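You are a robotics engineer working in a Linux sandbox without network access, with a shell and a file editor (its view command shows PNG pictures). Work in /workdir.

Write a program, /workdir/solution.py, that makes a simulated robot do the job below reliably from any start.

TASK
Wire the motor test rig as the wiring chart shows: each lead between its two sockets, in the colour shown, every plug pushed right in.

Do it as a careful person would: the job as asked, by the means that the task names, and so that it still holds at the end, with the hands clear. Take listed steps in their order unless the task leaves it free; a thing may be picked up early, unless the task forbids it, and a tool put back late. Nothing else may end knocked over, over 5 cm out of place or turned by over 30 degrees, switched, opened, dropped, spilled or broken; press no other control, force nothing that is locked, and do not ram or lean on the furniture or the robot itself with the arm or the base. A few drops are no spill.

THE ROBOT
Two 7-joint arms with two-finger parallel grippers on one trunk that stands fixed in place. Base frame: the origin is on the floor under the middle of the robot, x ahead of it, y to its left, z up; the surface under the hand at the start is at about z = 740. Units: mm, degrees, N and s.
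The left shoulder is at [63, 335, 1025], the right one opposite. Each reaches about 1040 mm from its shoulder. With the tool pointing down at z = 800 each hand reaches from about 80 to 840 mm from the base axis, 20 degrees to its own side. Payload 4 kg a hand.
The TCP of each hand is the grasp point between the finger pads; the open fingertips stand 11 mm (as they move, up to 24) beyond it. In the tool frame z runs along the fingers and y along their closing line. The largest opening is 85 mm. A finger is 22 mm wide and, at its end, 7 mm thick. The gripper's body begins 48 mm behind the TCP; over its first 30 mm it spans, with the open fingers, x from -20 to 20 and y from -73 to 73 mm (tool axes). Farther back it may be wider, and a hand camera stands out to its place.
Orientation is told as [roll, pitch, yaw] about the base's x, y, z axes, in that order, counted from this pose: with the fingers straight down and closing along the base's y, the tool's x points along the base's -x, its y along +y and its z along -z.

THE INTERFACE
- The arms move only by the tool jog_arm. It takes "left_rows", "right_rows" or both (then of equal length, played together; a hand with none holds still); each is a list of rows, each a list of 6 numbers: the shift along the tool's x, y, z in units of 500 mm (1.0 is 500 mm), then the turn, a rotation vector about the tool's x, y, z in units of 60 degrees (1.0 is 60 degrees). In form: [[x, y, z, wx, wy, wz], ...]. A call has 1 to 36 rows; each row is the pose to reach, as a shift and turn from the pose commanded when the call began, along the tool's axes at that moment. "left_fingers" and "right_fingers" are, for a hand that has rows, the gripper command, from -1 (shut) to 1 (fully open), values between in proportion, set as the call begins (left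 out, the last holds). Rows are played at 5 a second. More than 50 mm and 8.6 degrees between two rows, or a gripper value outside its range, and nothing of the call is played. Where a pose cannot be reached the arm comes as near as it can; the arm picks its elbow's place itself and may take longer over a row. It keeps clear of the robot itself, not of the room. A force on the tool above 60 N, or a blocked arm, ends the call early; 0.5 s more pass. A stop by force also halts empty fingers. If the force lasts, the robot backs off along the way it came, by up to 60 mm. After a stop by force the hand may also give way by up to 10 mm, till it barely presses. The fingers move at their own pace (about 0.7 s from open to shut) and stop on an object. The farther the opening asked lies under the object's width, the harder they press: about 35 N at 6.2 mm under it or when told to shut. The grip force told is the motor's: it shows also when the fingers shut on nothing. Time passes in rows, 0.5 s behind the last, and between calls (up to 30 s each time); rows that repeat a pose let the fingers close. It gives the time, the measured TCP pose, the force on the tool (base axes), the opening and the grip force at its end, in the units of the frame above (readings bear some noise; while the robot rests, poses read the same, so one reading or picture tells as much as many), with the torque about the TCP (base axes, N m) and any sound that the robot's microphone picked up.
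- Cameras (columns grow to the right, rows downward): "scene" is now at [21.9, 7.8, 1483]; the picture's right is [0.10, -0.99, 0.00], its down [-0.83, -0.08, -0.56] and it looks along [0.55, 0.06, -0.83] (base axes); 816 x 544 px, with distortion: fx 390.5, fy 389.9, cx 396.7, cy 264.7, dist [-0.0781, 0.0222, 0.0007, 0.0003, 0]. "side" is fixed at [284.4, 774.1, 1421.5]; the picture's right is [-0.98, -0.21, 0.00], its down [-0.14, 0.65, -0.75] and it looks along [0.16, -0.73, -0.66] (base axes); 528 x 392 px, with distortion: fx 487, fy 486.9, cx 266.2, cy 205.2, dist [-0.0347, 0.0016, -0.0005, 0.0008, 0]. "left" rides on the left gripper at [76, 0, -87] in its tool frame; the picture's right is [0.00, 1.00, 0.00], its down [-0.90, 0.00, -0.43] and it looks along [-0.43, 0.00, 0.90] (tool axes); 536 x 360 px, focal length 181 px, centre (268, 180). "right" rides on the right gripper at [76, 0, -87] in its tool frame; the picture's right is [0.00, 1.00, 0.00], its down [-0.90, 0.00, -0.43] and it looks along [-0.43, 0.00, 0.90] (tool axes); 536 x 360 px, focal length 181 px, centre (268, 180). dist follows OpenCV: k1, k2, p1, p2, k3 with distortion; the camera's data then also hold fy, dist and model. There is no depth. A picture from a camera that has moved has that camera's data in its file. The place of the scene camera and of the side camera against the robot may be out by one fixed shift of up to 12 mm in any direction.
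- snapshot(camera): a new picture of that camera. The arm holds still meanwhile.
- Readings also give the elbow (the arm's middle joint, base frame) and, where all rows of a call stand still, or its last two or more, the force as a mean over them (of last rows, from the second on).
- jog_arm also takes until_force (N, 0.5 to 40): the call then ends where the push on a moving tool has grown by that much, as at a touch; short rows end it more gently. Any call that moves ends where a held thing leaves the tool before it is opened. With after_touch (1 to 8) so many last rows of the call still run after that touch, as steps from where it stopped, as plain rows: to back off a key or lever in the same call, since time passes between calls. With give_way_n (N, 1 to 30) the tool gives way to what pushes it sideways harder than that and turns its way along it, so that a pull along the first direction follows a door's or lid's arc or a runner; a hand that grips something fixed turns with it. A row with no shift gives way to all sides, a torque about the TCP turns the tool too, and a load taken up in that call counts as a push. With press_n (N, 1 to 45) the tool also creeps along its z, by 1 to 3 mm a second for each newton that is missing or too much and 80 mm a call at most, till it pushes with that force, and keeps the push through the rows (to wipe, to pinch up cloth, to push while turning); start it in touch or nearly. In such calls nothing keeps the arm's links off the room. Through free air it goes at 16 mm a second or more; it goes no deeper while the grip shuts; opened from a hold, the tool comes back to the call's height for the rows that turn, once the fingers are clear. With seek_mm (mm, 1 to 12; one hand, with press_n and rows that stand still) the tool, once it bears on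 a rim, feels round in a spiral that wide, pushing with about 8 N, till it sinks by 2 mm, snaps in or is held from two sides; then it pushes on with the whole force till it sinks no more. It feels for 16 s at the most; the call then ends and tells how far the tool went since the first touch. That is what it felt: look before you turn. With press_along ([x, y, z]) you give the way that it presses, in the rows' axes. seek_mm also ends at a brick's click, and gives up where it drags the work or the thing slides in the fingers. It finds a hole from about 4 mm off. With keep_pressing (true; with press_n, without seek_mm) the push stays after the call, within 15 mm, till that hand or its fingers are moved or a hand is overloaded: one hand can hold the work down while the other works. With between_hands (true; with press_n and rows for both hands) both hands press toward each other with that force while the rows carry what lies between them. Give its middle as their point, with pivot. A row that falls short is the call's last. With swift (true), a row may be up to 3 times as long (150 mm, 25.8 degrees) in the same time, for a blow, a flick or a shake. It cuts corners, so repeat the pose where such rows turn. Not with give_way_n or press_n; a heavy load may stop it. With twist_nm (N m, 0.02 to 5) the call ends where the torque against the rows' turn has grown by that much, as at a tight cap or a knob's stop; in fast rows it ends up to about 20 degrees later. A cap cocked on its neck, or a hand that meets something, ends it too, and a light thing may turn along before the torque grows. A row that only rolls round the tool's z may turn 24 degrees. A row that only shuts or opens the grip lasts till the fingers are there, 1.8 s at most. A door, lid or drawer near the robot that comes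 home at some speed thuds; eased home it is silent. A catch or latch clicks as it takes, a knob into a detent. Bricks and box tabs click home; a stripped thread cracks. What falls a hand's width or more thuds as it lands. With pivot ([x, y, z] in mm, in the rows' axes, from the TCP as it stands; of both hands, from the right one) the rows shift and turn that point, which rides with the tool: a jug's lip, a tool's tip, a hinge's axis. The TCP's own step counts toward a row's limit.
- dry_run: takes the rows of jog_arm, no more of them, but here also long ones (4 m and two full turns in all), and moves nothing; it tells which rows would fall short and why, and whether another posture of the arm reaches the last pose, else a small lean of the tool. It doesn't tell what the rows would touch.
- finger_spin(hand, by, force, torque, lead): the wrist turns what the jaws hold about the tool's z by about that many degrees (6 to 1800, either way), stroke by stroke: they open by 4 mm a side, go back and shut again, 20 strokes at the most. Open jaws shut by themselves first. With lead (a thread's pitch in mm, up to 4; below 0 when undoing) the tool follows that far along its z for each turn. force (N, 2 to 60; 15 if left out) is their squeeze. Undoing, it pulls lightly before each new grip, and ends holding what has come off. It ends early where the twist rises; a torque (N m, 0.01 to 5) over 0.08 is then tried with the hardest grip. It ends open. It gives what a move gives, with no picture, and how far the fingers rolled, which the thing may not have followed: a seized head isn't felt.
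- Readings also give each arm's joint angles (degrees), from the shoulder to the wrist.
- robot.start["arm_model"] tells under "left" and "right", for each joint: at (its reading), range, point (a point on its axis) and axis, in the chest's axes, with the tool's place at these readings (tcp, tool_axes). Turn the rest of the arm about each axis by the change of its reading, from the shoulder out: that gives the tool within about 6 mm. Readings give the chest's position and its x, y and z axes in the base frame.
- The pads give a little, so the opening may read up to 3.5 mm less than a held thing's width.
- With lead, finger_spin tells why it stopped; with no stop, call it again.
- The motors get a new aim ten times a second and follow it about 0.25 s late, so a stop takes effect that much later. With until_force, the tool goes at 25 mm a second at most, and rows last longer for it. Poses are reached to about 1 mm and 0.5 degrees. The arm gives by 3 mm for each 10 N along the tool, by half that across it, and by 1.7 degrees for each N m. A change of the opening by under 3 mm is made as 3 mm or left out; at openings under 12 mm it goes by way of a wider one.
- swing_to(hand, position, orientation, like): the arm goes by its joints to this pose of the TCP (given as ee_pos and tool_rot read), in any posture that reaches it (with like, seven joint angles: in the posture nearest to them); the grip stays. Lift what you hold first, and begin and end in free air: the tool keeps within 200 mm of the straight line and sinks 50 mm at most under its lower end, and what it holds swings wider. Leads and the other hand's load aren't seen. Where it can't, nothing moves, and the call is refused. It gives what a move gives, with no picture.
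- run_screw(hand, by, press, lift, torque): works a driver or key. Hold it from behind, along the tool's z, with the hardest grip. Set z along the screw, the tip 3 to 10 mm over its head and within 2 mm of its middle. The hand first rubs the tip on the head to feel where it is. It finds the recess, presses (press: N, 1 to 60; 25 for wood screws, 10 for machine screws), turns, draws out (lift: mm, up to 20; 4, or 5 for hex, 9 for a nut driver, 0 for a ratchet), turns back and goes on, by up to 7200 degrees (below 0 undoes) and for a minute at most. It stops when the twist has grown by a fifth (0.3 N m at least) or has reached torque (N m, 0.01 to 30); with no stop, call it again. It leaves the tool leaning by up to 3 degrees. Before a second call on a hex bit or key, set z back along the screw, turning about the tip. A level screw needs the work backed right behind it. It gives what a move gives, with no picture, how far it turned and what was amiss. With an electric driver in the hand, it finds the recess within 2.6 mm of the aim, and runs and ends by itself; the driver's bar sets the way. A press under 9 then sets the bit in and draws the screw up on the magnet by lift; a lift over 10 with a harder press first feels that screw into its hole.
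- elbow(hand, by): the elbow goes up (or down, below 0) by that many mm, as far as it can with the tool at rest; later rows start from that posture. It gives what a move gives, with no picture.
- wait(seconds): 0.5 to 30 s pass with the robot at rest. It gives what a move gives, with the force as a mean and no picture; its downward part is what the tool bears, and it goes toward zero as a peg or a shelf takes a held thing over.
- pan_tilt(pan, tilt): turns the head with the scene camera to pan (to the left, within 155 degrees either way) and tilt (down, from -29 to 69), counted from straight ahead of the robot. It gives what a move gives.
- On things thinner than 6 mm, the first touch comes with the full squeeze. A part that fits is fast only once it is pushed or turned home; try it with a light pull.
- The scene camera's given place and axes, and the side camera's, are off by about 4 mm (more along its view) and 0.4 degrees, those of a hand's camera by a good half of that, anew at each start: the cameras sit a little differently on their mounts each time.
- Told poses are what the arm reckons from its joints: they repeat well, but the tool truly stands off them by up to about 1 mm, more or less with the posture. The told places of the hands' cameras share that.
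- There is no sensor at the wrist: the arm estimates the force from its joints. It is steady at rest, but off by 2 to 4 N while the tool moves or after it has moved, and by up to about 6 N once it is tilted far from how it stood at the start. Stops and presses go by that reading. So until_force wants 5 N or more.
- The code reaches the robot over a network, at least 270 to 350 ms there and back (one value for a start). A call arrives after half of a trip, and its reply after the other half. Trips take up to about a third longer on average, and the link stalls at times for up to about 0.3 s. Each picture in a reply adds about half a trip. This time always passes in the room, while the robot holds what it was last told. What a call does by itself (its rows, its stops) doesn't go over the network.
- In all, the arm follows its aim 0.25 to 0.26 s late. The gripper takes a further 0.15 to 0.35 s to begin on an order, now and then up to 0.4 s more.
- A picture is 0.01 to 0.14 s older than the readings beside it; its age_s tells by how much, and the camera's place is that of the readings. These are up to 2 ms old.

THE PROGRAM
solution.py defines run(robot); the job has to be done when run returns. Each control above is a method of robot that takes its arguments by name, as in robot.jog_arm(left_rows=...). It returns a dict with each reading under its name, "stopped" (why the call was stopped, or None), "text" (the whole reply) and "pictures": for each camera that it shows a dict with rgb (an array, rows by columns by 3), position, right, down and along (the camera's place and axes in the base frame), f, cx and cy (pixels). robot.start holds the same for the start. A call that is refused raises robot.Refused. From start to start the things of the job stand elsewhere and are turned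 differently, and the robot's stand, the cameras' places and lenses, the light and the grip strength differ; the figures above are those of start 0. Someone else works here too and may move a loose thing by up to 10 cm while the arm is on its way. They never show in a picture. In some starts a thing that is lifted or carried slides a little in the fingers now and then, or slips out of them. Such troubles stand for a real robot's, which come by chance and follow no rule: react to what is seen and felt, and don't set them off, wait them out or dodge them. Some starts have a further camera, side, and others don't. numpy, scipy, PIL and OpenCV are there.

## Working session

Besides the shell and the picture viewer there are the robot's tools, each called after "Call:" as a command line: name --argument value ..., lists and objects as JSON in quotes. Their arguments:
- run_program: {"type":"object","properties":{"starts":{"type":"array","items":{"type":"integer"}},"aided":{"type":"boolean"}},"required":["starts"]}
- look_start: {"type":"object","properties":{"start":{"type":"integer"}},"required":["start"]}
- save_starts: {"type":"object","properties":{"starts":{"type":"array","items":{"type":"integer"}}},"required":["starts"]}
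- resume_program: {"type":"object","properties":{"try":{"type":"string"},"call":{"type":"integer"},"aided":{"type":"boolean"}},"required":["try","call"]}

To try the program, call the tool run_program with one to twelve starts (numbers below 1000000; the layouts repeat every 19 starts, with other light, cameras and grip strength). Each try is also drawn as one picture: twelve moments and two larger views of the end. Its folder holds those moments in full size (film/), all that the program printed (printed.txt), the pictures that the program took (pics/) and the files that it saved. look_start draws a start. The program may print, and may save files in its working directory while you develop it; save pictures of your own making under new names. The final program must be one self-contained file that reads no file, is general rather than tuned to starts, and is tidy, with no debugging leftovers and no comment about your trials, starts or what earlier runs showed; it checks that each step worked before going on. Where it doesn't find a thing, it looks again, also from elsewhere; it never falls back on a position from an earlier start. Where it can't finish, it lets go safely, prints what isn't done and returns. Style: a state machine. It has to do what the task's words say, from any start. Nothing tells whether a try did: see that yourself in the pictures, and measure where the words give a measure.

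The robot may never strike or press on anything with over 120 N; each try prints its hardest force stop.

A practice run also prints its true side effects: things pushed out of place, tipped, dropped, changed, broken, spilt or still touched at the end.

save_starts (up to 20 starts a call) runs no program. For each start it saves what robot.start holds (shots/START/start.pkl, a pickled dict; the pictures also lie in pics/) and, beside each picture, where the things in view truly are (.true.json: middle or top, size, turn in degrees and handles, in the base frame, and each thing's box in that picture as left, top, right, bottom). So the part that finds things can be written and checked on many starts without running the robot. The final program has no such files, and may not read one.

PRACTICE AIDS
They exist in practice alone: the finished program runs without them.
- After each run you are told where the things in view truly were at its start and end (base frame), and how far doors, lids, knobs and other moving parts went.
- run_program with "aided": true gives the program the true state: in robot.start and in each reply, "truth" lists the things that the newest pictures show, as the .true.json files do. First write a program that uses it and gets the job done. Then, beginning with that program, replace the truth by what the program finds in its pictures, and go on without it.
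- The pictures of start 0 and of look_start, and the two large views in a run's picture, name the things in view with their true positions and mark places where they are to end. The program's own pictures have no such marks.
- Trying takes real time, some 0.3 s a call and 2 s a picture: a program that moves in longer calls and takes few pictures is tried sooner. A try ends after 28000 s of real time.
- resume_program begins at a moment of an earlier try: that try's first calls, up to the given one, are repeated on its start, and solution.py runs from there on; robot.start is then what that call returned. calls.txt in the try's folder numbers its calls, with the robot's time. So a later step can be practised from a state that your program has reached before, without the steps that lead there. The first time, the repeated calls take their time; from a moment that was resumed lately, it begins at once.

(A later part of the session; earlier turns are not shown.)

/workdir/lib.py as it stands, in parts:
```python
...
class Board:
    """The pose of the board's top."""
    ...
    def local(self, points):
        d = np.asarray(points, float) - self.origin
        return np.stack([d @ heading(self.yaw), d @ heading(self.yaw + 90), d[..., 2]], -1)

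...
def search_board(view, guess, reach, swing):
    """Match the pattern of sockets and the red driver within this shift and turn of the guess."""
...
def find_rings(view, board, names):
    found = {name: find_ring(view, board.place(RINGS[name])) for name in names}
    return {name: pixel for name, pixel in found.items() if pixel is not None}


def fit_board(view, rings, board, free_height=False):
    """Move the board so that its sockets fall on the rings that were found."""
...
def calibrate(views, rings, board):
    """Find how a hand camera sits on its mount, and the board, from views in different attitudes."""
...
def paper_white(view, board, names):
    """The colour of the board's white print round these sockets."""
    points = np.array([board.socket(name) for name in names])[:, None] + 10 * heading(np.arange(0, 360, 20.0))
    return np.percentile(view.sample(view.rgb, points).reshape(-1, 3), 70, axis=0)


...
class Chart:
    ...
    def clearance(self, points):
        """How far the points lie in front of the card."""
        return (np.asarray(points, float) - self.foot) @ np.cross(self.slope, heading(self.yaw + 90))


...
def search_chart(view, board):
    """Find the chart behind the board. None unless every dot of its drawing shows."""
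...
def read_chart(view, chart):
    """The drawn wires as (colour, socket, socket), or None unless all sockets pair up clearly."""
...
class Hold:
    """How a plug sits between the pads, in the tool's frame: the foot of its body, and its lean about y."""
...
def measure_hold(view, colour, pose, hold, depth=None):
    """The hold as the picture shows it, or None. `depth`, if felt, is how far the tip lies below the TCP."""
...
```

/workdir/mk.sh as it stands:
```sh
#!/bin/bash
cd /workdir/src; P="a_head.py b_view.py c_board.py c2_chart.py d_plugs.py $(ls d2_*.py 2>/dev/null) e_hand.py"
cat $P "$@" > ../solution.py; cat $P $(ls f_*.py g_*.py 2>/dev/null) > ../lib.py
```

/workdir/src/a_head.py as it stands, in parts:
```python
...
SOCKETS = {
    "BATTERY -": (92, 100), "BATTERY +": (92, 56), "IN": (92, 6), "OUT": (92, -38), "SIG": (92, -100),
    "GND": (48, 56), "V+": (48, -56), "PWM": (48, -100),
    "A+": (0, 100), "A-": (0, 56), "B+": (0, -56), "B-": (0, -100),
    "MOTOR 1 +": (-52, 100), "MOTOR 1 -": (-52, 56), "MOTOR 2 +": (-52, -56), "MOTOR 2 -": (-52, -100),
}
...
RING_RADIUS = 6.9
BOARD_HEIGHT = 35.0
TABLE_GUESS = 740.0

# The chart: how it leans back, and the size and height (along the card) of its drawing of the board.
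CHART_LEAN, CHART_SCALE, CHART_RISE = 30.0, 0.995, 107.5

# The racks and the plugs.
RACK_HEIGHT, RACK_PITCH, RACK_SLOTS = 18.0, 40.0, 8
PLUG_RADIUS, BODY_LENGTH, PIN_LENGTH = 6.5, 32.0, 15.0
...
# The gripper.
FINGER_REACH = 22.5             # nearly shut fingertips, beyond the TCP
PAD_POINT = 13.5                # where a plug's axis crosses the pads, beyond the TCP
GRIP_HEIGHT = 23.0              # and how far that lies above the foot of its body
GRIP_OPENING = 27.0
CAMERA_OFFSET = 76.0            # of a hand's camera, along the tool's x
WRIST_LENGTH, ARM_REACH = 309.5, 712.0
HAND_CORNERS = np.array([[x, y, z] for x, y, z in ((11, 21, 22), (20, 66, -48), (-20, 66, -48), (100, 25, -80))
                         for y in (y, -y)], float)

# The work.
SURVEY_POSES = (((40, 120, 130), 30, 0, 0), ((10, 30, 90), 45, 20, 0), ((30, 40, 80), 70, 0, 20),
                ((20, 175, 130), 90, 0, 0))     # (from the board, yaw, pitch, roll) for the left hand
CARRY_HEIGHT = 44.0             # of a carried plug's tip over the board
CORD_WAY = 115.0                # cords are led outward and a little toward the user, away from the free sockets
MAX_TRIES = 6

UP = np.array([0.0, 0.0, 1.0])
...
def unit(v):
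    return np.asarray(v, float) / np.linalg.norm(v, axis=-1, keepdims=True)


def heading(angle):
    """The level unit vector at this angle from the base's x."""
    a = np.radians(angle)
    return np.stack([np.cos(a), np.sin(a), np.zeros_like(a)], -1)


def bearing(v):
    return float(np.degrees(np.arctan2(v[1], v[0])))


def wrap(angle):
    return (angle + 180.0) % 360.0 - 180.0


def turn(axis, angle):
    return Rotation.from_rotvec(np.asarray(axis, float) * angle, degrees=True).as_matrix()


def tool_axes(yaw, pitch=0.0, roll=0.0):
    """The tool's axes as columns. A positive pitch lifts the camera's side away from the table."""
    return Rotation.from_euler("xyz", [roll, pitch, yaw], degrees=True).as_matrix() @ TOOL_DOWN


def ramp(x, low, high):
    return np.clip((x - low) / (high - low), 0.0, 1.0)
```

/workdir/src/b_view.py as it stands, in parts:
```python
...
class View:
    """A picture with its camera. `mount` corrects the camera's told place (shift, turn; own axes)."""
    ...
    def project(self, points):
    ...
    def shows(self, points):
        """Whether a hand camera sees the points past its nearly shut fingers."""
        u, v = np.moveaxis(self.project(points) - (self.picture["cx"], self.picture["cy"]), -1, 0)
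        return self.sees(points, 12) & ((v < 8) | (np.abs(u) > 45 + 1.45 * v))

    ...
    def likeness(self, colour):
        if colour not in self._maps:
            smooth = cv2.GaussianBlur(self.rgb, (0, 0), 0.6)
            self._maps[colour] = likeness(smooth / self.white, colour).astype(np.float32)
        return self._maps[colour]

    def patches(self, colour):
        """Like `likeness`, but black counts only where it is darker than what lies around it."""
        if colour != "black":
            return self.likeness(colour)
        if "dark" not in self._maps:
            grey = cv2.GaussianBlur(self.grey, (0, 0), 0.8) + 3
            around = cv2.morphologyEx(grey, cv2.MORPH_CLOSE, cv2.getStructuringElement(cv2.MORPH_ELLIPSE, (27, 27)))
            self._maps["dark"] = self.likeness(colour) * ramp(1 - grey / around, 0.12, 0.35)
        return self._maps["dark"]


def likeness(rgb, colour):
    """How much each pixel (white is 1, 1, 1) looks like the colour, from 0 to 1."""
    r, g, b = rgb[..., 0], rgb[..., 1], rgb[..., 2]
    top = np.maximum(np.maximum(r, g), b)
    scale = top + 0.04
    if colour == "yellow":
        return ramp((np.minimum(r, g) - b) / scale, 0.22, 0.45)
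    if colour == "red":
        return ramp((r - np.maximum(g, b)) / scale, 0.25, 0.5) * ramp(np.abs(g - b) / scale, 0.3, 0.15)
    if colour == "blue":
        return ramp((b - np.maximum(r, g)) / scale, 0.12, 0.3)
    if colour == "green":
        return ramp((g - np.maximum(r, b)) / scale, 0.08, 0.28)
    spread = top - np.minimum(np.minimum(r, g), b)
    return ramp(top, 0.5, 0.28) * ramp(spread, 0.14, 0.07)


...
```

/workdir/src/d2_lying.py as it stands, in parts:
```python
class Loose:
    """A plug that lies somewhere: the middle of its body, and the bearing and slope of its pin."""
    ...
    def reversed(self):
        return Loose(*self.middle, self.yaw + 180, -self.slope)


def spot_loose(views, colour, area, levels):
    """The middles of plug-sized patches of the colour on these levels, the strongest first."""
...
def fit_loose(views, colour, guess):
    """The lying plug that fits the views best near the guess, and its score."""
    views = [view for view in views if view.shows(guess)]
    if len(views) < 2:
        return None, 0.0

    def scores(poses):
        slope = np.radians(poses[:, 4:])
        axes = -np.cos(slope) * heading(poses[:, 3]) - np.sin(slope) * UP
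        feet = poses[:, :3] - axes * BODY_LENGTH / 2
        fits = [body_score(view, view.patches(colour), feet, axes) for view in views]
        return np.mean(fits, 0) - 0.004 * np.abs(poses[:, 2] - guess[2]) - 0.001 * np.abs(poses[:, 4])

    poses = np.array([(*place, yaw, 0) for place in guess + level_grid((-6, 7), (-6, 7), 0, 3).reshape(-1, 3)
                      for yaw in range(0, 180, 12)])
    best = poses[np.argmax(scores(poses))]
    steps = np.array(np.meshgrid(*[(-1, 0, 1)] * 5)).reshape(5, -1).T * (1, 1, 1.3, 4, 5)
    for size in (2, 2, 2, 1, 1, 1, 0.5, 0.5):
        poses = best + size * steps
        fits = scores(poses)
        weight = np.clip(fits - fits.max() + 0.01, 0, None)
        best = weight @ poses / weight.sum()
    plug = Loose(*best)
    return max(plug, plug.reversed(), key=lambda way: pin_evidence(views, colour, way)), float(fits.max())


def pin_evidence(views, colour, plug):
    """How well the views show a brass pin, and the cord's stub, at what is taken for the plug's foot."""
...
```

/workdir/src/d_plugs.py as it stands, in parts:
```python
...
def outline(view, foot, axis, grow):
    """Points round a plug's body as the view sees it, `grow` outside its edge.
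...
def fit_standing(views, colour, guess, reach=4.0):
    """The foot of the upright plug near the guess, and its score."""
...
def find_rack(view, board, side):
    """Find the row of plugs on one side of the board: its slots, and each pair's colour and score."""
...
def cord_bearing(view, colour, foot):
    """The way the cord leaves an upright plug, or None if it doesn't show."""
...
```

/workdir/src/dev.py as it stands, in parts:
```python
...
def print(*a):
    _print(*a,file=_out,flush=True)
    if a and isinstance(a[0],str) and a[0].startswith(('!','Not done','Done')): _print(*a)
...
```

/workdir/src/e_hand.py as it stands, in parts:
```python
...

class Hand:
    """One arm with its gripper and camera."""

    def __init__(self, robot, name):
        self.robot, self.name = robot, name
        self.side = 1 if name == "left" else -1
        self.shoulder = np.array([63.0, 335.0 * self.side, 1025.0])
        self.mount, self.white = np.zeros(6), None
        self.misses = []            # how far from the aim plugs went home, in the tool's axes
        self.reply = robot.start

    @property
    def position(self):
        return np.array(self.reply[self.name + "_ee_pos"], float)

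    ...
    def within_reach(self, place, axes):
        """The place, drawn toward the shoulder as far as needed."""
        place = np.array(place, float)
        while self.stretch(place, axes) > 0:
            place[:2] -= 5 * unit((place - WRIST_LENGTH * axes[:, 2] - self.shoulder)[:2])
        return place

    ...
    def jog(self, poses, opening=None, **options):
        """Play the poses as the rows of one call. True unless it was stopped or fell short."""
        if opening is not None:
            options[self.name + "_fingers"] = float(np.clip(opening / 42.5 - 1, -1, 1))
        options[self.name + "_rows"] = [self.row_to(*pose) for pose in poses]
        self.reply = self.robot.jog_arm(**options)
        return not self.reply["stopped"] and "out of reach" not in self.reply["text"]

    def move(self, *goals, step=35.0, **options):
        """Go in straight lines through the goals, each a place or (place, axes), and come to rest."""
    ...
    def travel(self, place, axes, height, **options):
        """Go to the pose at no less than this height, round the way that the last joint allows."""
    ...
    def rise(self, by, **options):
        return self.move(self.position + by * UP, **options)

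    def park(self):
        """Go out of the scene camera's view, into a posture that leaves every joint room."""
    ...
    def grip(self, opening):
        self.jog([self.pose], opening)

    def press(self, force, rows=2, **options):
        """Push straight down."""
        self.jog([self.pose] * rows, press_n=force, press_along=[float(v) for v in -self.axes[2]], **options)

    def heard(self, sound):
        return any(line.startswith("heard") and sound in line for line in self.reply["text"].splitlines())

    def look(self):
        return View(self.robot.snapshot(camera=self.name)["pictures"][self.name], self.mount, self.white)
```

```bash
cd /workdir && python - <<'E'
p='/workdir/src/a_head.py'; s=open(p).read()
s=s.replace('''BOARD_HEIGHT = 35.0
''','''BOARD_HEIGHT = 35.0
BOARD_SPAN = (-100, 160, -130, 130)
PARTS = (                       # what stands on the board: its span, its height, and the colour of its body
    ((-78, -54, -31, 31), 27, None), ((5, 51, -23, 23), 12, "red"), ((31, 47, -13, 13), 22, "black"),
    ((129, 155, 38, 118), 18, "black"), ((126, 158, -36, 4), 25, "red"), ((126, 150, -109, -85), 17, "black"),
)
''')
s=s.replace("RACK_HEIGHT, RACK_PITCH, RACK_SLOTS = 18.0, 40.0, 8","RACK_HEIGHT, RACK_WIDTH, RACK_PITCH, RACK_SLOTS = 18.0, 20.0, 40.0, 8")
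a=s.index("HAND_CORNERS"); b=s.index("# The work")
s=s[:a]+"\n"+s[b:]
s=s.replace("FINGER_REACH = 22.5             # nearly shut fingertips, beyond the TCP\n","")
s=s.replace("MAX_TRIES = 6","STEEPEST_HOLD = 70.0            # the most that a held plug may lean to be stood up in the rack\nMAX_TRIES = 10")
open(p,'w').write(s)

p='/workdir/src/b_view.py'; s=open(p).read()
a=s.index("    def patches"); b=s.index("def likeness(rgb")
s=s[:a]+'''    def patches(self, colour):
        """Like `likeness`, but black counts only where it is darker than what lies around it."""
        if ("patches", colour) not in self._maps:
            patches = self.likeness(colour).copy()
            if colour == "black":
                grey = cv2.GaussianBlur(self.grey, (0, 0), 0.8) + 3
                around = cv2.morphologyEx(grey, cv2.MORPH_CLOSE, cv2.getStructuringElement(cv2.MORPH_ELLIPSE, (27, 27)))
                patches *= ramp(1 - grey / around, 0.12, 0.35)
            self._maps["patches", colour] = patches
        return self._maps["patches", colour]

    def hide(self, colour, corners):
        """Take a known thing out of the patches of its colour."""
        if np.all((corners - self.position) @ self.axes[:, 2] > 10):
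            cv2.fillConvexPoly(self.patches(colour), cv2.convexHull(self.project(corners).round().astype(np.int32)), 0)


'''+s[b:]
open(p,'w').write(s)

p='/workdir/src/e_hand.py'; s=open(p).read()
s=s.replace('''class Hand:''','''def finger_reach(opening):
    """How far the fingertips stand beyond the TCP."""
    return 23.0 - 12.0 * (opening / 85.0) ** 2.4


def hand_shape(opening):
    """Points on the fingers, their links, the camera and the gripper's body, in the tool's frame."""
    half, tip = opening / 2, finger_reach(opening)
    edge = [(half, tip), (half + 7, tip), (half + 13, tip - 10), (half + 14, tip - 39), (half + 22, tip - 42),
            (half + 31, tip - 45), (half * 0.8 + 39, -34), (half * 0.6 + 47, -47), (half * 0.3 + 58, -60), (68, -73)]
    points = [(x, y, z) for y, z in edge for x in (-11.5, 0, 11.5)]
    points += [(x, y, z) for x, z in ((20, -52), (66, -95), (80, -89), (92, -85), (103, -105), (-45, -85), (-56, -85))
               for y in (6, 19)]
    return np.array([(x, side * y, z) for x, y, z in points for side in (1, -1)])


class Hand:''')
s=s.replace("        self.reply = robot.start\n","        self.popped = False         # whether a plug was heard to leave its socket\n        self.reply = robot.start\n")
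s=s.replace('''        return not self.reply["stopped"] and''','''        self.popped |= self.heard("pop")
        return not self.reply["stopped"] and''')
open(p,'w').write(s)
E
cat > src/h_main.py <<'E'
# ----------------------------------------------------------------------------------------- the job

class End:
    """One plug of a lead: where it is and where it has to go."""

    def __init__(self, hand, colour, slot, socket, standing):
        self.hand, self.colour, self.slot, self.socket = hand, colour, slot, socket
        self.standing = standing    # whether it is thought to stand in its slot
        self.laid_at = None         # where it was put down on the table
        self.partner = None
        self.done, self.tries = False, 0
        self.failed_grips = []


def grip_place(foot, axes):
    """Where the TCP grips the upright plug with this foot."""
    return foot + GRIP_HEIGHT * UP - PAD_POINT * axes[:, 2]


def loose_grips(plug):
    """Ways to grip a lying plug, as (kind, cost, yaw, pitch, opening, where the middle of the fingertips goes)."""
    aside = heading(plug.yaw + 90)
    for opening, shift in (26, 0), (24, 3), (24, -3), (18, 0), (17, 3.5), (17, -3.5):
        for twist in (0, 10, -10):
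            cost = 0.4 * (26 - opening) + abs(shift) + 0.4 * abs(twist)
            for about, pitch in (0, -30), (0, -22), (0, 0), (180, 0), (0, 15), (180, -15):
                steepness = 90 + pitch - plug.slope
                kind = "slanted" if about == 0 and steepness <= STEEPEST_HOLD else "across"
                extra = 0.5 * max(0, steepness - 60) if kind == "slanted" else 25 + 0.2 * abs(pitch)
                middle = plug.foot + (GRIP_HEIGHT + min(0, pitch) * (about == 0) / 7.5) * plug.axis + shift * aside
                yield kind, cost + extra, plug.yaw + about + twist, pitch, opening, middle
    for shift in (0, 3, -3, 6, -6):
        for about in (90, -90):
            middle = plug.middle - PIN_LENGTH / 2 * plug.axis + shift * aside
            yield "endwise", 38 + abs(shift) + abs(plug.slope), plug.yaw + about, 0, 58, middle


class Wiring:
    """The state machine. Each state is a method that returns the next one."""

    def __init__(self, robot):
        self.robot = robot
        self.hands = [Hand(robot, name) for name in ("left", "right")]
        self.unsurveyed = list(self.hands)
        self.board = self.chart = None
        self.wires, self.ends, self.racks = [], [], {}
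        self.hand = self.end = None             # who works, and on which plug
        self.hold = self.loose = None           # how that plug is held, or how it lies
        self.spin = self.yaw = 0.0              # how it is to be turned, and the tool's yaw for setting it in
        self.target = self.depth = None         # the hole, and how far the tip was felt to be below the TCP
        self.attempts = self.inspections = 0

    def run(self):
        state = self.study_chart
        while state is not None:
            print('=====', state.__name__, self.end and self.end.socket)
            state = state()

    # ---- what is known of the rig

    def free_sockets(self):
        taken = {end.socket for end in self.ends if end.done}
        return [name for name in SOCKETS if name not in taken]

    def upright_plugs(self):
        """The colour and the foot of each plug that stands in a rack or a socket."""
        return [(end.colour, self.board.socket(end.socket) if end.done else end.slot)
                for end in self.ends if end.done or end.standing]

    def ground(self, points):
        """The height of whatever stands under each point, leads aside."""
        board = self.board
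        x, y, _ = board.local(points).T
        height = np.full(len(points), board.table)
        for (x0, x1, y0, y1), top, _ in ((BOARD_SPAN, 0, None),) + PARTS:
            height[(x > x0 - 1) & (x < x1 + 1) & (y > y0 - 1) & (y < y1 + 1)] = board.origin[2] + top
        for slots in self.racks.values():
            along, across = (points - slots.mean(0)) @ unit(slots[-1] - slots[0]), points - slots[0]
            across = across @ np.cross(UP, unit(slots[-1] - slots[0]))
            height[(np.abs(along) < RACK_PITCH * 4.2) & (np.abs(across) < RACK_WIDTH / 2 + 1)] = slots[0, 2]
        for _, foot in self.upright_plugs():
            height[np.linalg.norm((points - foot)[:, :2], axis=1) < PLUG_RADIUS + 3] = foot[2] + BODY_LENGTH
        return height

    def strain(self, place, axes, yaw, opening=GRIP_OPENING):
        """How awkward a pose is for the working hand: its last joint, its reach and the chart count."""
        hand = self.hand
        wound = hand.wound(place, yaw)
        joint = 0.3 * max(0, 35 - wound, wound - 140) + 10 * max(0, 14 - wound, wound - 346)
        stretch = hand.stretch(np.r_[place[:2], self.board.origin[2] + 95], axes)
        room = self.chart.clearance(place + hand_shape(opening) @ axes.T).min()
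        return joint + 2 * max(0, stretch) + 3 * max(0, 14 - room)

    def overlap(self, place, axes, opening):
        """How deep the hand would reach into the rig in this pose."""
        points = place + hand_shape(opening) @ axes.T
        return max(0.0, (self.ground(points) - points[:, 2]).max())

    def track_board(self, view, search=True, afresh=False):
        """Correct the board's place by the free sockets in view; search for it if they aren't as expected."""
        board, rings = self.board, find_rings(view, self.board, self.free_sockets())
        if search and (afresh or not rings):
            moved, _ = search_board(view, self.board, 110, 12)
            found = find_rings(view, moved, self.free_sockets())
            print('searched', moved.pose - self.board.pose, len(found), len(rings))
            if len(found) > len(rings):
                board, rings = moved, found
        if rings:
            self.board = fit_board(view, rings, board)
        return rings

    def take_turn(self, hand):
        """One arm works at a time, with the other out of its way."""
        if self.hand not in (None, hand):
            self.hand.park()
        self.hand = hand
        return hand

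    def look_down(self, spot):
        """A picture from right above the spot, or from as near to that as the reach and the chart allow."""
        hand, height = self.hand, self.board.origin[2] + 70
        axes = tool_axes(hand.side * 90)
        place = hand.within_reach(np.r_[spot[:2], height] - CAMERA_OFFSET * axes[:, 0], axes)
        while self.chart.clearance(place + hand_shape(GRIP_OPENING) @ axes.T).min() < 15:
            place[0] -= 5
        hand.travel(place, axes, height, opening=GRIP_OPENING)
        return hand.look()

    # ---- states: getting to know the rig

    def study_chart(self):
        for hand in self.hands:
            hand.park()
        for pan, tilt in (None, None), (8, 50), (-10, 45), (20, 58), (0, 38):
            if pan is not None:
                self.robot.pan_tilt(pan=pan, tilt=tilt)
            view = View(self.robot.snapshot(camera="scene")["pictures"]["scene"])
            self.board, score = search_board(view, Board(575, 0, TABLE_GUESS + BOARD_HEIGHT, 0), 330, 30)
            self.chart = search_chart(view, self.board)
            self.wires = (self.chart and read_chart(view, self.chart)) or []
            print('chart', pan, score, self.board.pose, len(self.wires))
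            if self.wires:
                return self.survey
        return self.finish

    def survey(self):
        """Calibrate the next hand's camera on the board, and list the plugs in the rack on its side."""
        hand = self.take_turn(self.unsurveyed.pop(0))
        side, views, rings = hand.side, [], []
        for offset, yaw, pitch, roll in SURVEY_POSES:
            axes = tool_axes(side * yaw, pitch, side * roll)
            place = hand.within_reach(self.board.origin + np.multiply(offset, (1, side, 1)), axes)
            hand.travel(place, axes, self.board.origin[2] + (80 if views else 150))
            views.append(hand.look())
            board, _ = search_board(views[-1], self.board, *((12, 1.5) if rings else (110, 9)))
            found = find_rings(views[-1], board, self.free_sockets())
            if len(found) >= 3:
                self.board = fit_board(views[-1], found, board, free_height=True)
                found = find_rings(views[-1], self.board, self.free_sockets())
            rings.append(found)
            print(self.board.pose, len(found))
        hand.mount, self.board = calibrate(views, rings, self.board)
        hand.white = views[-1].white = paper_white(views[0], self.board, rings[0])
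        print('mount', hand.mount, self.board.pose, 'white', hand.white)
        slots, colours, scores = find_rack(views[-1], self.board, side)
        self.racks[hand] = slots
        print(slots[0], slots[-1], colours, scores)
        for k, colour in enumerate(colours):
            taken = {end.socket for end in self.ends}
            wires = [wire[1:] for wire in self.wires if wire[0] == colour and wire[1] not in taken]
            if wires:
                sockets = max(wires, key=lambda names: side * sum(SOCKETS[name][1] for name in names))
                sockets = sorted(sockets, key=lambda name: (SOCKETS[name][0], -side * SOCKETS[name][1]))
                pair = [End(hand, colour, slots[i], name, scores[i] > 0.3) for i, name in enumerate(sockets, 2 * k)]
                pair[0].partner, pair[1].partner = pair[1], pair[0]
                self.ends += pair
        return self.choose

    def choose(self):
        """Plugs that lie about come first; the rest go from the near end of the rack to the far one."""
        waiting = [end for end in self.ends if not end.done and end.tries < MAX_TRIES]
        if self.hand.popped or not waiting:
            return self.inspect
        self.end = min(waiting, key=lambda end: end.standing or end.laid_at is not None)
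        self.end.tries += 1
        self.take_turn(self.end.hand)
        return self.find if self.end.standing else self.search

    # ---- states: from the rack to the socket

    def attitudes(self, foot, target, spin):
        """Yaws for gripping and for inserting, `spin` apart if possible, and a pitch that suits both."""
        side, best = self.hand.side, (np.inf,)
        for pitch in range(0, -31, -3):
            for yaw in range(-20, 161, 5):
                for slack in (0, -10, 10, -20, 20, -40, 40):
                    yaws = side * yaw, side * (yaw + slack) + spin
                    cost = 0.5 * abs(pitch) + 0.3 * abs(slack) + 0.02 * abs(side * yaws[1] - 60)
                    for at, angle in zip((foot, target), yaws):
                        if cost < best[0]:
                            axes = tool_axes(angle, pitch)
                            cost += self.strain(grip_place(at, axes), axes, angle)
                    best = min(best, (cost, *yaws, pitch))
        return best[1:]

    def find(self):
        """Look closely at the plug in its slot, and at the way its cord leaves it."""
        hand, end = self.hand, self.end
        socket = self.board.socket(end.socket)
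        yaw, _, pitch = self.attitudes(end.slot, socket, 0)
        axes = tool_axes(yaw, pitch)
        hand.travel(grip_place(end.slot, axes) + 45 * UP + 15 * heading(yaw), axes, self.board.origin[2] + 75,
                    opening=GRIP_OPENING)
        view = hand.look()
        foot, score = fit_standing([view], end.colour, end.slot)
        cord = cord_bearing(view, end.colour, foot)
        print('plug', foot, foot - end.slot, round(score, 2), 'cord', cord)
        if score < 0.4:
            end.standing = False
            return self.search
        end.slot = foot
        way = np.clip(hand.side * bearing(foot - socket), CORD_WAY + hand.side * self.board.yaw, 150)
        self.spin = np.clip(wrap(hand.side * way - (hand.side * 90 if cord is None else cord)), -110, 110)
        return self.pick

    def pick(self):
        hand, end = self.hand, self.end
        yaw, self.yaw, pitch = self.attitudes(end.slot, self.board.socket(end.socket), self.spin)
        axes = tool_axes(yaw, pitch)
        place = grip_place(end.slot, axes)
        if hand.move((place + 28 * UP, axes)) and hand.move((place, axes), step=12):
            hand.grip(0)
            if 11.0 < hand.opening < 13.6:
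                self.hold = Hold(hand.axes.T @ (end.slot - hand.position) * (1, 0, 1), -pitch)
                print('hold', self.hold.foot, self.hold.lean)
                return self.carry
        print('! bad grip', end.socket, hand.opening)
        hand.grip(GRIP_OPENING)
        hand.rise(45)
        return self.choose

    def over(self, target, height):
        """The pose that holds the plug upright with its tip this high over the target."""
        axes = tool_axes(self.yaw, -self.hold.lean)
        return target + height * UP + axes @ (self.hand.bias - self.hold.tip), axes

    def holding(self):
        return self.hand.opening > 8

    def sunk(self):
        """How far the held plug's tip is below the rim of the target."""
        return self.target[2] - (self.hand.position + self.hand.axes @ self.hold.tip)[2]

    def carry(self):
        hand = self.hand
        self.end.standing = False
        self.depth, self.attempts = None, 0
        place, axes = self.over(self.board.socket(self.end.socket), CARRY_HEIGHT)
        hand.move(hand.position + 25 * UP, np.r_[hand.position[:2], place[2]], (place, axes), step=20)
        return self.aim if self.holding() else self.lost

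    def aim(self):
        """Correct the hold and the socket's place by pictures from over the socket."""
        hand = self.hand
        for high in (True, False):
            if not high:
                hand.move(self.over(self.board.socket(self.end.socket), 10), step=12, until_force=12)
            if not self.holding():
                return self.lost
            view = hand.look()
            before = self.board
            rings = self.track_board(view, search=high, afresh=self.attempts >= 2)
            hold = measure_hold(view, self.end.colour, hand.pose, self.hold, self.depth)
            print('aim', len(rings), self.end.socket in rings, self.board.pose - before.pose, hold and (hold.tip - self.hold.tip, round(hold.lean - self.hold.lean, 1)))
            self.hold, self.depth = hold or self.hold, None
            if high and np.linalg.norm(self.board.origin - before.origin) > 10:
                hand.move(self.over(self.board.socket(self.end.socket), CARRY_HEIGHT))
        self.target = self.board.socket(self.end.socket)
        return self.insert

    def feel_for_hole(self, spiral):
        """Touch down on the target and feel round for its hole. True once the pin is well in."""
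        hand = self.hand
        hand.move(self.over(self.target, 5), step=10, until_force=12)
        if self.holding():
            hand.move(self.over(self.target, -8), step=2, until_force=6)
        print('touch', round(self.sunk(), 1))
        if self.holding() and self.sunk() > -2.5:
            hand.press(10, seek_mm=spiral)
        print('sought', round(self.sunk(), 1))
        return self.holding() and self.sunk() > 6

    def insert(self):
        """Set the pin in its socket and push the plug home, giving way sideways so that it doesn't jam."""
        hand = self.hand
        if not self.feel_for_hole(4):
            if not self.holding():
                return self.lost
            self.attempts += 1
            self.depth = hand.position[2] - self.target[2]
            print('! no hole', self.end.socket, round(self.sunk(), 1))
            hand.rise(CARRY_HEIGHT)
            return self.aim if self.attempts < 4 else self.stand
        snapped = hand.heard("snap")
        hand.press(20, rows=8, give_way_n=1)
        snapped |= hand.heard("snap")
        miss = hand.axes.T @ ((hand.position - self.over(self.target, 0)[0]) * (1, 1, 0))
        print('RESULT', self.end.socket, snapped, round(self.sunk(), 1), 'miss', miss, 'bias', hand.bias)
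        if snapped:
            hand.misses.append(hand.bias + miss)
        self.end.done = snapped
        hand.grip(GRIP_OPENING)
        hand.rise(50)
        return self.choose if snapped else self.seat

    def press_top(self, end):
        """Push on the top of a plug in its socket with the shut fingertips. True if it is home."""
        hand = self.hand
        top = self.board.socket(end.socket) + BODY_LENGTH * UP
        yaw, _, pitch = self.attitudes(top, top, 0)
        axes = tool_axes(yaw, pitch)
        place = top - finger_reach(0) * axes[:, 2]
        hand.travel(place + 22 * UP, axes, top[2] + 45, opening=0)
        touched = not hand.move(place - 4 * UP, step=3, until_force=6)
        print('top touch', hand.position - place)
        if touched:
            hand.press(22, rows=8, give_way_n=1)
        proud = hand.position[2] - place[2]
        home = touched and (hand.heard("snap") or abs(proud) < 2.5)
        print('! top', end.socket, hand.heard("snap"), round(proud, 1))
        hand.rise(45)
        return home

    def seat(self):
        self.end.done = self.press_top(self.end)
        return self.choose

    # ---- states: a plug that lies about

    def lost(self):
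        """The plug has left the fingers. It may have dropped back into its slot."""
        print('! lost', self.end.socket, self.hand.reply['stopped'], self.hand.position)
        self.hand.grip(max(GRIP_OPENING, self.hand.opening))
        self.end.standing = True
        return self.find

    def look_for_loose(self, spots):
        """Pictures from over the spots, without the things that could be taken for the lost plug."""
        colour, views = self.end.colour, [self.look_down(spot) for spot in spots]
        for view in views:
            for foot in (foot for shade, foot in self.upright_plugs() if shade == colour):
                view.hide(colour, outline(view, foot, UP, 1.5))
            for span, top, _ in (part for part in PARTS if part[2] == colour):
                corners = self.board.place([(x, y) for x in span[:2] for y in span[2:]])
                view.hide(colour, np.r_[corners, corners + top / 2 * UP])
        return views

    def examine(self, place):
        """Look closely at what may be the lost plug; give it if it is."""
        offsets = (-55, 0), (0, -45 * self.hand.side), (45, 0)
        views = self.look_for_loose([place[:2] + offset for offset in offsets])
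        spots = spot_loose(views, self.end.colour, [(at - 40, at + 40) for at in place[:2]], [place[2] - PLUG_RADIUS])
        fits = [fit_loose(views, self.end.colour, spot) for spot in [place] + spots[:2]]
        plug, score = max(fits, key=lambda fit: fit[1])
        print('examine', place, round(score, 2), plug and (plug.middle - 7.5 * plug.axis, round(wrap(plug.yaw)), round(plug.slope)))
        return plug if score > LOOSE_SCORE else None

    def search(self):
        """Look for the plug where it was laid, then between the rack and the board, on the board and outside."""
        hand, end, board = self.hand, self.end, self.board
        print('! search', self.end.socket)
        self.loose = None if end.laid_at is None else self.examine(end.laid_at)
        end.laid_at = None
        first, views, tried = self.racks[hand][0], [], []
        for outward in (-25, -135, 85, -245):
            if self.loose:
                break
            views += self.look_for_loose([first + (ahead, hand.side * outward, 0) for ahead in (40, 150, 260)])
            self.track_board(views[-2], search=outward == -135)
            if self.stands_in_socket(end, views):
                return self.seat
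            area = (first[0] - 70, first[0] + 400), sorted(first[1] + hand.side * np.array([-330, 220]))
            spots = spot_loose(views, end.colour, area, (board.table, board.origin[2]))
            spots = [spot for spot in spots if self.chart.clearance(spot) > 0
                     and self.ground(spot[None])[0] < spot[2] + 12]
            fits = sorted((fit_loose(views, end.colour, spot) for spot in spots[:10]), key=lambda fit: -fit[1])
            print('fits', [(p.middle, round(s, 2)) for p, s in fits[:4] if p])
            for plug, score in fits[:3]:
                if not self.loose and score > LOOSE_SCORE - 0.15 and all(np.linalg.norm(plug.middle - at) > 15 for at in tried):
                    tried.append(plug.middle)
                    self.loose = self.examine(plug.middle)
        if self.loose:
            return self.pick_loose
        end.standing, end.tries = True, end.tries + 2
        return self.choose

    def stands_in_socket(self, end, views):
        foot = self.board.socket(end.socket)
        views = [view for view in views if view.shows(foot) and np.linalg.norm((view.position - foot)[:2]) < 130]
        scores = sorted(max(fit_standing([view], end.colour, foot + rise * UP, 2.0)[1] for rise in (0, 5))
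                        for view in views)
        print('stands', end.socket, np.array(scores))
        return len(scores) >= 2 and scores[-2] > 0.4

    def lay_way(self):
        """The way a plug's pin should point on the table, to be gripped on the slant."""
        return self.hand.side * 25.0

    def pick_loose(self):
        """Grip the lying plug: on the slant if there is room, so that it can be stood up, else as it fits."""
        hand, end, plug = self.hand, self.end, self.loose
        floor = self.ground(plug.middle[None])[0]
        best = (np.inf,)
        for kind, cost, yaw, pitch, opening, middle in loose_grips(plug):
            axes = tool_axes(yaw, pitch)
            lowest = max(middle[2] - 9, min(floor + 1, middle[2] - 4)) + 11.5 * abs(axes[2, 0])
            place = np.r_[middle[:2], lowest] - finger_reach(opening) * axes[:, 2]
            cost += 20 * end.failed_grips.count(kind) + 4 * self.overlap(place, axes, opening)
            cost += 0.5 * self.strain(place, axes, yaw, opening)
            wound = hand.wound(place, yaw) + hand.side * wrap(self.lay_way() - plug.yaw)
            cost += 0 if kind == "slanted" else 0.1 * max(0, 20 - wound, wound - 340) + 0.05 * abs(wound - 100)
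            if cost < best[0]:
                best = cost, kind, place, axes, opening, yaw, pitch
        cost, kind, place, axes, opening, self.yaw, pitch = best
        print('! grip', kind, round(cost), 'yaw', round(wrap(self.yaw)), 'pitch', pitch, 'opening', opening, 'overlap', round(self.overlap(place, axes, opening), 1), place)
        width = BODY_LENGTH + PIN_LENGTH if kind == "endwise" else 2 * PLUG_RADIUS
        hand.travel(np.r_[place[:2], self.board.origin[2] + 70], axes, self.board.origin[2] + 70, opening=opening)
        hand.move((place + 14 * UP, axes), step=15, until_force=10)
        touched = not hand.move((place - 2 * UP, axes), step=3, until_force=6)
        print('down', hand.position - place, touched)
        if hand.position[2] < place[2] + 3:
            if touched:
                hand.jog([(hand.position + UP * (2.5 + finger_reach(width) - finger_reach(opening)), hand.axes)] * 2)
            hand.grip(0)
            if width - 3.5 < hand.opening < width + 4:
                steepness = 90 + pitch - plug.slope
                self.hold = Hold(hand.axes.T @ (plug.foot - hand.position) * (1, 0, 1), -steepness)
                self.middle = hand.axes.T @ (plug.middle - hand.position), hand.axes, plug.yaw
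                hand.move(hand.position + 25 * UP, np.r_[hand.position[:2], self.board.origin[2] + 95], step=15)
                if not self.holding():
                    end.failed_grips.append(kind)
                    return self.choose
                return self.stand if kind == "slanted" else self.lay_down
        print('! bad loose grip', hand.opening)
        end.failed_grips.append(kind)
        end.laid_at = plug.middle
        hand.grip(opening)
        hand.move(np.r_[hand.position[:2], self.board.origin[2] + 70], step=20)
        return self.search if end.tries < MAX_TRIES and not setattr(end, 'tries', end.tries + 1) else self.choose

    def lay_down(self):
        """Put the plug on the open table outside the rack, turned so that it can be gripped on the slant."""
        hand, end = self.hand, self.end
        middle, axes, yaw = self.middle
        axes = turn(UP, wrap(self.lay_way() - yaw)) @ axes
        spot = self.clear_spot()
        place = spot - axes @ middle
        hand.travel(place + 25 * UP, axes, self.board.origin[2] + 95, step=25)
        if self.holding():
            hand.move(place - 1 * UP, step=4, until_force=6)
            end.laid_at = spot
        print('! laid', spot, self.holding(), hand.position - place)
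        hand.grip(max(GRIP_OPENING, hand.opening + 14))
        hand.move(np.r_[hand.position[:2], self.board.origin[2] + 70], step=20)
        return self.choose

    def clear_spot(self):
        end = self.end
        return np.r_[end.slot[:2] + (20, self.hand.side * 105), self.board.table + PLUG_RADIUS]

    def stand(self):
        """Stand the held plug in the farthest free slot of the rack, from where it can be gripped afresh."""
        hand, end = self.hand, self.end
        taken = [foot for _, foot in self.upright_plugs()]
        self.target = [slot for slot in self.racks[hand] if all(np.linalg.norm(slot - at) > 15 for at in taken)][-1]
        costs = {}
        for self.yaw in hand.side * np.arange(20.0, 136.0, 5.0):
            pose = self.over(self.target, -PIN_LENGTH)
            costs[self.yaw] = (self.strain(*pose, self.yaw) + 4 * self.overlap(*pose, GRIP_OPENING)
                               + abs(self.hold.lean) / 200 * abs(hand.side * self.yaw - 130))
        self.yaw = min(costs, key=costs.get)
        print('! stand', self.target, self.yaw, round(costs[self.yaw]), self.hold.foot, round(self.hold.lean))
        hand.travel(*self.over(self.target, 30), self.board.origin[2] + 95, step=25)
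        hand.look()
        for spiral in (5, 8, 8):
            if self.holding() and self.feel_for_hole(spiral):
                hand.grip(GRIP_OPENING)
                hand.move(hand.position - 30 * hand.axes[:, 2], hand.position - 30 * hand.axes[:, 2] + 50 * UP, step=15)
                end.slot, end.standing = self.target, True
                return self.choose
            hand.rise(15)
        print('! no stand')
        if not self.holding():
            return self.lost
        hand.rise(60)
        return self.lay_down

    # ---- states: the end

    def inspect(self):
        """See that the plugs on the working hand's side are in their sockets; after a pop, push each again."""
        hand = self.hand
        self.inspections += 1
        spots = [self.board.place(np.multiply(at, (1, hand.side))) for at in ((-60, 45), (20, 45), (100, 45), (90, -15))]
        views = [self.look_down(spot) for spot in spots]
        popped, hand.popped = hand.popped, False
        for end in self.ends:
            if end.hand is hand and end.done and (popped or not self.stands_in_socket(end, views)):
                end.done = self.stands_in_socket(end, views) and self.press_top(end)
                print('! inspected', end.socket, end.done)
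        if self.inspections < 12 and any(not end.done and end.tries < MAX_TRIES for end in self.ends):
            return self.choose
        return self.survey if self.unsurveyed else self.finish

    def finish(self):
        if self.hand is not None:
            self.hand.park()
        missing = self.free_sockets()
        print("Not done: no plug is home in " + ", ".join(missing) if missing else "Done: every lead is wired.")
        self.robot.snapshot(camera='scene')


def run(robot):
    Wiring(robot).run()
E
python - <<'E'
p='/workdir/src/a_head.py'; s=open(p).read()
s=s.replace("MAX_TRIES = 10","LOOSE_SCORE = 0.7               # the least score of a lying plug, its pin included\nMAX_TRIES = 10")
open(p,'w').write(s)
p='/workdir/src/d2_lying.py'; s=open(p).read()
s=s.replace('''    plug = Loose(*best)
    return max(plug, plug.reversed(), key=lambda way: pin_evidence(views, colour, way)), float(fits.max())''','''    ways = [Loose(*best), Loose(*best).reversed()]
    evidence = [pin_evidence(views, colour, way) for way in ways]
    return ways[np.argmax(evidence)], float(fits.max() + 0.12 * max(evidence))''')
open(p,'w').write(s)
E
cat >> src/dev.py <<'E'
E
cat > src/short.py <<'E'
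# dev only: begin with the side that has a lying plug, and stop when its lead is in
_Wiring=Wiring
class Wiring(_Wiring):
    def study_chart(self):
        n=super().study_chart()
        if self.board.origin[0]>600: self.unsurveyed.reverse()
        self.unsurveyed=self.unsurveyed[:1]
        return n
E
./mk.sh h_main.py short.py dev.py; python -c "import solution"; rm -f log.txt
```

```text
(no output)
```

Call:
run_program --starts '[1,15,20,34]' --aided true

```text
start 1: the program ran to its end; ended at 438 s after 192 calls; force stops 0; side effects: none; picture: runs/014_start1/film.png
truly, at the start (base frame, mm): yellow lead middle [546.0, 183.0, 748.0]; yellow plug middle [526.0, 80.0, 766.0], turned 90.0 degrees; yellow plug middle [566.0, 80.0, 766.0], turned 90.0 degrees; blue lead middle [626.0, 183.0, 748.0]; blue plug middle [606.0, 80.0, 766.0], turned 90.0 degrees; blue plug middle [646.0, 80.0, 766.0], turned 90.0 degrees; black lead middle [706.0, 183.0, 748.0]; black plug middle [686.0, 80.0, 766.0], turned 90.0 degrees; black plug middle [726.0, 80.0, 766.0], turned 90.0 degrees; red lead middle [786.0, 183.0, 748.0]; red plug middle [766.0, 80.0, 766.0], turned 90.0 degrees; red plug middle [806.0, 80.0, 766.0], turned 90.0 degrees; yellow lead middle [546.0, -372.0, 748.0]; yellow plug middle [526.0, -270.0, 766.0], turned -90.0 degrees; yellow plug middle [566.0, -270.0, 766.0], turned -90.0 degrees; blue lead middle [626.0, -373.0, 748.0]
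truly, at the end (base frame, mm): yellow lead middle [546.0, 183.0, 748.0]; yellow plug middle [526.0, 80.0, 766.0], turned 90.0 degrees; yellow plug middle [566.0, 80.0, 766.0], turned 90.0 degrees; blue lead middle [626.0, 183.0, 748.0]; blue plug middle [606.0, 80.0, 766.0], turned 90.0 degrees; blue plug middle [646.0, 80.0, 766.0], turned 90.0 degrees; black lead middle [706.0, 183.0, 748.0]; black plug middle [686.0, 80.0, 766.0], turned 90.0 degrees; black plug middle [726.0, 80.0, 766.0], turned 90.0 degrees; red lead middle [786.0, 183.0, 748.0]; red plug middle [766.0, 80.0, 766.0], turned 90.0 degrees; red plug middle [806.0, 80.0, 766.0], turned 90.0 degrees; yellow lead middle [584.0, -265.0, 763.0]; yellow plug middle [584.0, -193.0, 783.0], turned -125.0 degrees; yellow plug middle [636.0, -149.0, 783.0], turned -116.0 degrees; blue lead middle [572.0, -267.0, 765.0]
! search V+
! grip endwise 43 yaw -94 pitch 0 opening 58 overlap 0.0 [ 755.06 -243.56  756.79]
! laid [ 786.55 -374.53  744.09] True [0.36 1.   4.19]
! no hole PWM -2.7
! search V+
! grip slanted 3 yaw -26 pitch -30 opening 26 overlap 0.0 [ 777.62 -362.25  763.64]
! stand [ 766.55 -269.53  755.59] -130.0 0 [-13.49   0.    33.99] -62
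Not done: no plug is home in BATTERY -, BATTERY +, IN, GND, A+, A-, MOTOR 1 +, MOTOR 1 -

start 15: the program ran to its end; ended at 484 s after 246 calls; force stops 0; side effects: none; picture: runs/014_start15/film.png
truly, at the start (base frame, mm): yellow lead middle [446.0, 233.0, 748.0]; yellow plug middle [426.0, 130.0, 766.0], turned 90.0 degrees; yellow plug middle [466.0, 130.0, 766.0], turned 90.0 degrees; blue lead middle [526.0, 232.0, 748.0]; blue plug middle [506.0, 130.0, 766.0], turned 90.0 degrees; blue plug middle [546.0, 130.0, 766.0], turned 90.0 degrees; black lead middle [606.0, 233.0, 748.0]; black plug middle [586.0, 130.0, 766.0], turned 90.0 degrees; black plug middle [626.0, 130.0, 766.0], turned 90.0 degrees; red lead middle [642.0, 193.0, 755.0]; red plug middle [660.0, 105.0, 746.0], turned -120.0 degrees; red plug middle [706.0, 130.0, 766.0], turned 90.0 degrees; yellow lead middle [446.0, -323.0, 748.0]; yellow plug middle [426.0, -220.0, 766.0], turned -90.0 degrees; yellow plug middle [466.0, -220.0, 766.0], turned -90.0 degrees; blue lead middle [526.0, -323.0, 748.0]
truly, at the end (base frame, mm): yellow lead middle [445.0, 128.0, 759.0]; yellow plug middle [469.0, 41.0, 783.0], turned 115.0 degrees; yellow plug middle [521.0, 41.0, 783.0], turned 120.0 degrees; blue lead middle [458.0, 95.0, 774.0]; blue plug middle [469.0, -3.0, 783.0], turned 116.0 degrees; blue plug middle [521.0, -3.0, 783.0], turned 114.0 degrees; black lead middle [542.0, 111.0, 767.0]; black plug middle [569.0, -2.0, 782.0], turned 115.0 degrees; black plug middle [613.0, 42.0, 782.0], turned 118.0 degrees; red lead middle [576.0, 65.0, 780.0]; red plug middle [660.0, 97.0, 747.0], turned -106.0 degrees; red plug middle [614.0, -52.0, 782.0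], turned 115.0 degrees; yellow lead middle [446.0, -323.0, 748.0]; yellow plug middle [426.0, -220.0, 766.0], turned -90.0 degrees; yellow plug middle [466.0, -220.0, 766.0], turned -90.0 degrees; blue lead middle [526.0, -323.0, 748.0]
! search BATTERY +
! grip across 63 yaw 149 pitch 0 opening 18 overlap 7.0 [672.76  97.26 763.34]
! bad loose grip 17.9
! search BATTERY +
! grip across 84 yaw 152 pitch 0 opening 18 overlap 7.0 [672.18  97.71 763.34]
! bad loose grip 17.5
! search BATTERY +
! grip across 104 yaw 151 pitch 0 opening 18 overlap 7.0 [672.06  97.28 763.34]
! bad loose grip 17.5
! search BATTERY +
! grip slanted 117 yaw 161 pitch -22 opening 18 overlap 7.3 [677.66  95.74 765.99]
! bad loose grip 17.9
! search BATTERY +
! grip across 124 yaw 151 pitch 0 opening 18 overlap 7.0 [672.1   97.22 763.34]
! bad loose grip 17.5
! search BATTERY +
! grip slanted 144 yaw 152 pitch -22 opening 17 overlap 8.4 [679.03  97.72 766.03]
! bad loose grip 16.7
! search BATTERY +
! grip across 144 yaw 151 pitch 0 opening 18 overlap 7.0 [672.18  97.26 763.34]
! bad loose grip 17.5
! search BATTERY +
! grip slanted 157 yaw 161 pitch -22 opening 18 overlap 7.3 [677.78  95.77 765.99]
! bad loose grip 17.9
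! search BATTERY +
! grip across 164 yaw 151 pitch 0 opening 18 overlap 7.0 [672.16  97.29 763.34]
! bad loose grip 17.5
! search BATTERY +
! grip slanted 100 yaw 151 pitch 0 opening 18 overlap 7.0 [672.02  97.36 763.34]
! bad loose grip 17.5
Not done: no plug is home in BATTERY +, OUT, SIG, V+, PWM, B+, B-, MOTOR 2 +, MOTOR 2 -

start 20: the program ran to its end; ended at 595 s after 291 calls; force stops 0; side effects: none; picture: runs/014_start20/film.png
truly, at the start (base frame, mm): yellow lead middle [546.0, 183.0, 748.0]; yellow plug middle [526.0, 80.0, 766.0], turned 90.0 degrees; yellow plug middle [566.0, 80.0, 766.0], turned 90.0 degrees; blue lead middle [626.0, 183.0, 748.0]; blue plug middle [606.0, 80.0, 766.0], turned 90.0 degrees; blue plug middle [646.0, 80.0, 766.0], turned 90.0 degrees; black lead middle [706.0, 183.0, 748.0]; black plug middle [686.0, 80.0, 766.0], turned 90.0 degrees; black plug middle [726.0, 80.0, 766.0], turned 90.0 degrees; red lead middle [786.0, 183.0, 748.0]; red plug middle [766.0, 80.0, 766.0], turned 90.0 degrees; red plug middle [806.0, 80.0, 766.0], turned 90.0 degrees; yellow lead middle [546.0, -372.0, 748.0]; yellow plug middle [526.0, -270.0, 766.0], turned -90.0 degrees; yellow plug middle [566.0, -270.0, 766.0], turned -90.0 degrees; blue lead middle [626.0, -373.0, 748.0]
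truly, at the end (base frame, mm): yellow lead middle [546.0, 183.0, 748.0]; yellow plug middle [526.0, 80.0, 766.0], turned 90.0 degrees; yellow plug middle [566.0, 80.0, 766.0], turned 90.0 degrees; blue lead middle [626.0, 183.0, 748.0]; blue plug middle [606.0, 80.0, 766.0], turned 90.0 degrees; blue plug middle [646.0, 80.0, 766.0], turned 90.0 degrees; black lead middle [706.0, 183.0, 748.0]; black plug middle [686.0, 80.0, 766.0], turned 90.0 degrees; black plug middle [726.0, 80.0, 766.0], turned 90.0 degrees; red lead middle [786.0, 183.0, 748.0]; red plug middle [766.0, 80.0, 766.0], turned 90.0 degrees; red plug middle [806.0, 80.0, 766.0], turned 90.0 degrees; yellow lead middle [583.0, -265.0, 763.0]; yellow plug middle [584.0, -193.0, 783.0], turned -125.0 degrees; yellow plug middle [636.0, -149.0, 783.0], turned -120.0 degrees; blue lead middle [578.0, -269.0, 764.0]
! search V+
! grip endwise 47 yaw -95 pitch 0 opening 58 overlap 0.0 [ 756.27 -242.75  757.67]
! laid [ 788.1  -376.3   744.96] True [-1.41  0.43  2.54]
! search V+
! grip slanted 4 yaw -67 pitch -30 opening 26 overlap 0.0 [ 794.82 -349.09  764.57]
! stand [ 768.1  -271.3   756.46] -130.0 0 [-15.87  -0.    32.72] -56
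! bad grip V+ 2.5
! search V+
! search V+
! search V+
Not done: no plug is home in BATTERY -, BATTERY +, IN, GND, V+, A+, A-, MOTOR 1 +, MOTOR 1 -

start 34: the program ran to its end; ended at 553 s after 246 calls; force stops 0; side effects: none; picture: runs/014_start34/film.png
truly, at the start (base frame, mm): yellow lead middle [446.0, 233.0, 748.0]; yellow plug middle [426.0, 130.0, 766.0], turned 90.0 degrees; yellow plug middle [466.0, 130.0, 766.0], turned 90.0 degrees; blue lead middle [526.0, 233.0, 748.0]; blue plug middle [506.0, 130.0, 766.0], turned 90.0 degrees; blue plug middle [546.0, 130.0, 766.0], turned 90.0 degrees; black lead middle [606.0, 233.0, 748.0]; black plug middle [586.0, 130.0, 766.0], turned 90.0 degrees; black plug middle [626.0, 130.0, 766.0], turned 90.0 degrees; red lead middle [642.0, 193.0, 755.0]; red plug middle [660.0, 106.0, 746.0], turned -120.0 degrees; red plug middle [706.0, 130.0, 766.0], turned 90.0 degrees; yellow lead middle [446.0, -322.0, 748.0]; yellow plug middle [426.0, -220.0, 766.0], turned -90.0 degrees; yellow plug middle [466.0, -220.0, 766.0], turned -90.0 degrees; blue lead middle [526.0, -323.0, 748.0]
truly, at the end (base frame, mm): yellow lead middle [445.0, 129.0, 759.0]; yellow plug middle [469.0, 41.0, 783.0], turned 116.0 degrees; yellow plug middle [521.0, 41.0, 783.0], turned 120.0 degrees; blue lead middle [459.0, 95.0, 774.0]; blue plug middle [469.0, -3.0, 783.0], turned 118.0 degrees; blue plug middle [521.0, -3.0, 783.0], turned 115.0 degrees; black lead middle [542.0, 111.0, 767.0]; black plug middle [569.0, -2.0, 783.0], turned 116.0 degrees; black plug middle [613.0, 42.0, 782.0], turned 114.0 degrees; red lead middle [576.0, 67.0, 767.0]; red plug middle [661.0, 102.0, 747.0],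 turned -100.0 degrees; red plug middle [614.0, -52.0, 783.0], turned 117.0 degrees; yellow lead middle [446.0, -322.0, 748.0]; yellow plug middle [426.0, -220.0, 766.0], turned -90.0 degrees; yellow plug middle [466.0, -220.0, 766.0], turned -90.0 degrees; blue lead middle [526.0, -323.0, 748.0]
! search BATTERY +
! grip across 64 yaw 151 pitch 0 opening 18 overlap 7.0 [673.12  98.94 763.28]
! bad loose grip 18.4
! search BATTERY +
! grip across 84 yaw 150 pitch 0 opening 18 overlap 7.0 [673.3   98.7  763.28]
! bad loose grip 18.4
! search BATTERY +
! grip across 104 yaw 151 pitch 0 opening 18 overlap 7.0 [673.01  98.95 763.28]
! bad loose grip 18.4
! search BATTERY +
! grip slanted 117 yaw 161 pitch -22 opening 18 overlap 7.3 [678.63  97.6  765.93]
! bad loose grip 18.4
! search BATTERY +
! grip across 124 yaw 151 pitch 0 opening 18 overlap 7.0 [673.09  98.89 763.28]
! bad loose grip 18.4
! search BATTERY +
! grip slanted 137 yaw 161 pitch -22 opening 18 overlap 7.3 [678.62  97.7  765.93]
! bad loose grip 18.4
! search BATTERY +
! grip across 144 yaw 151 pitch 0 opening 18 overlap 7.0 [672.87  99.01 763.28]
! bad loose grip 18.4
! search BATTERY +
! grip slanted 157 yaw 161 pitch -22 opening 18 overlap 7.3 [678.4   97.64 765.93]
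! bad loose grip 18.4
! search BATTERY +
! grip across 164 yaw 151 pitch 0 opening 18 overlap 7.0 [672.89  99.04 763.28]
! bad loose grip 18.4
! search BATTERY +
! grip slanted 177 yaw 161 pitch -22 opening 18 overlap 7.3 [678.51  97.61 765.93]
! bad loose grip 18.4
Not done: no plug is home in BATTERY +, OUT, SIG, V+, PWM, B+, B-, MOTOR 2 +, MOTOR 2 -
```

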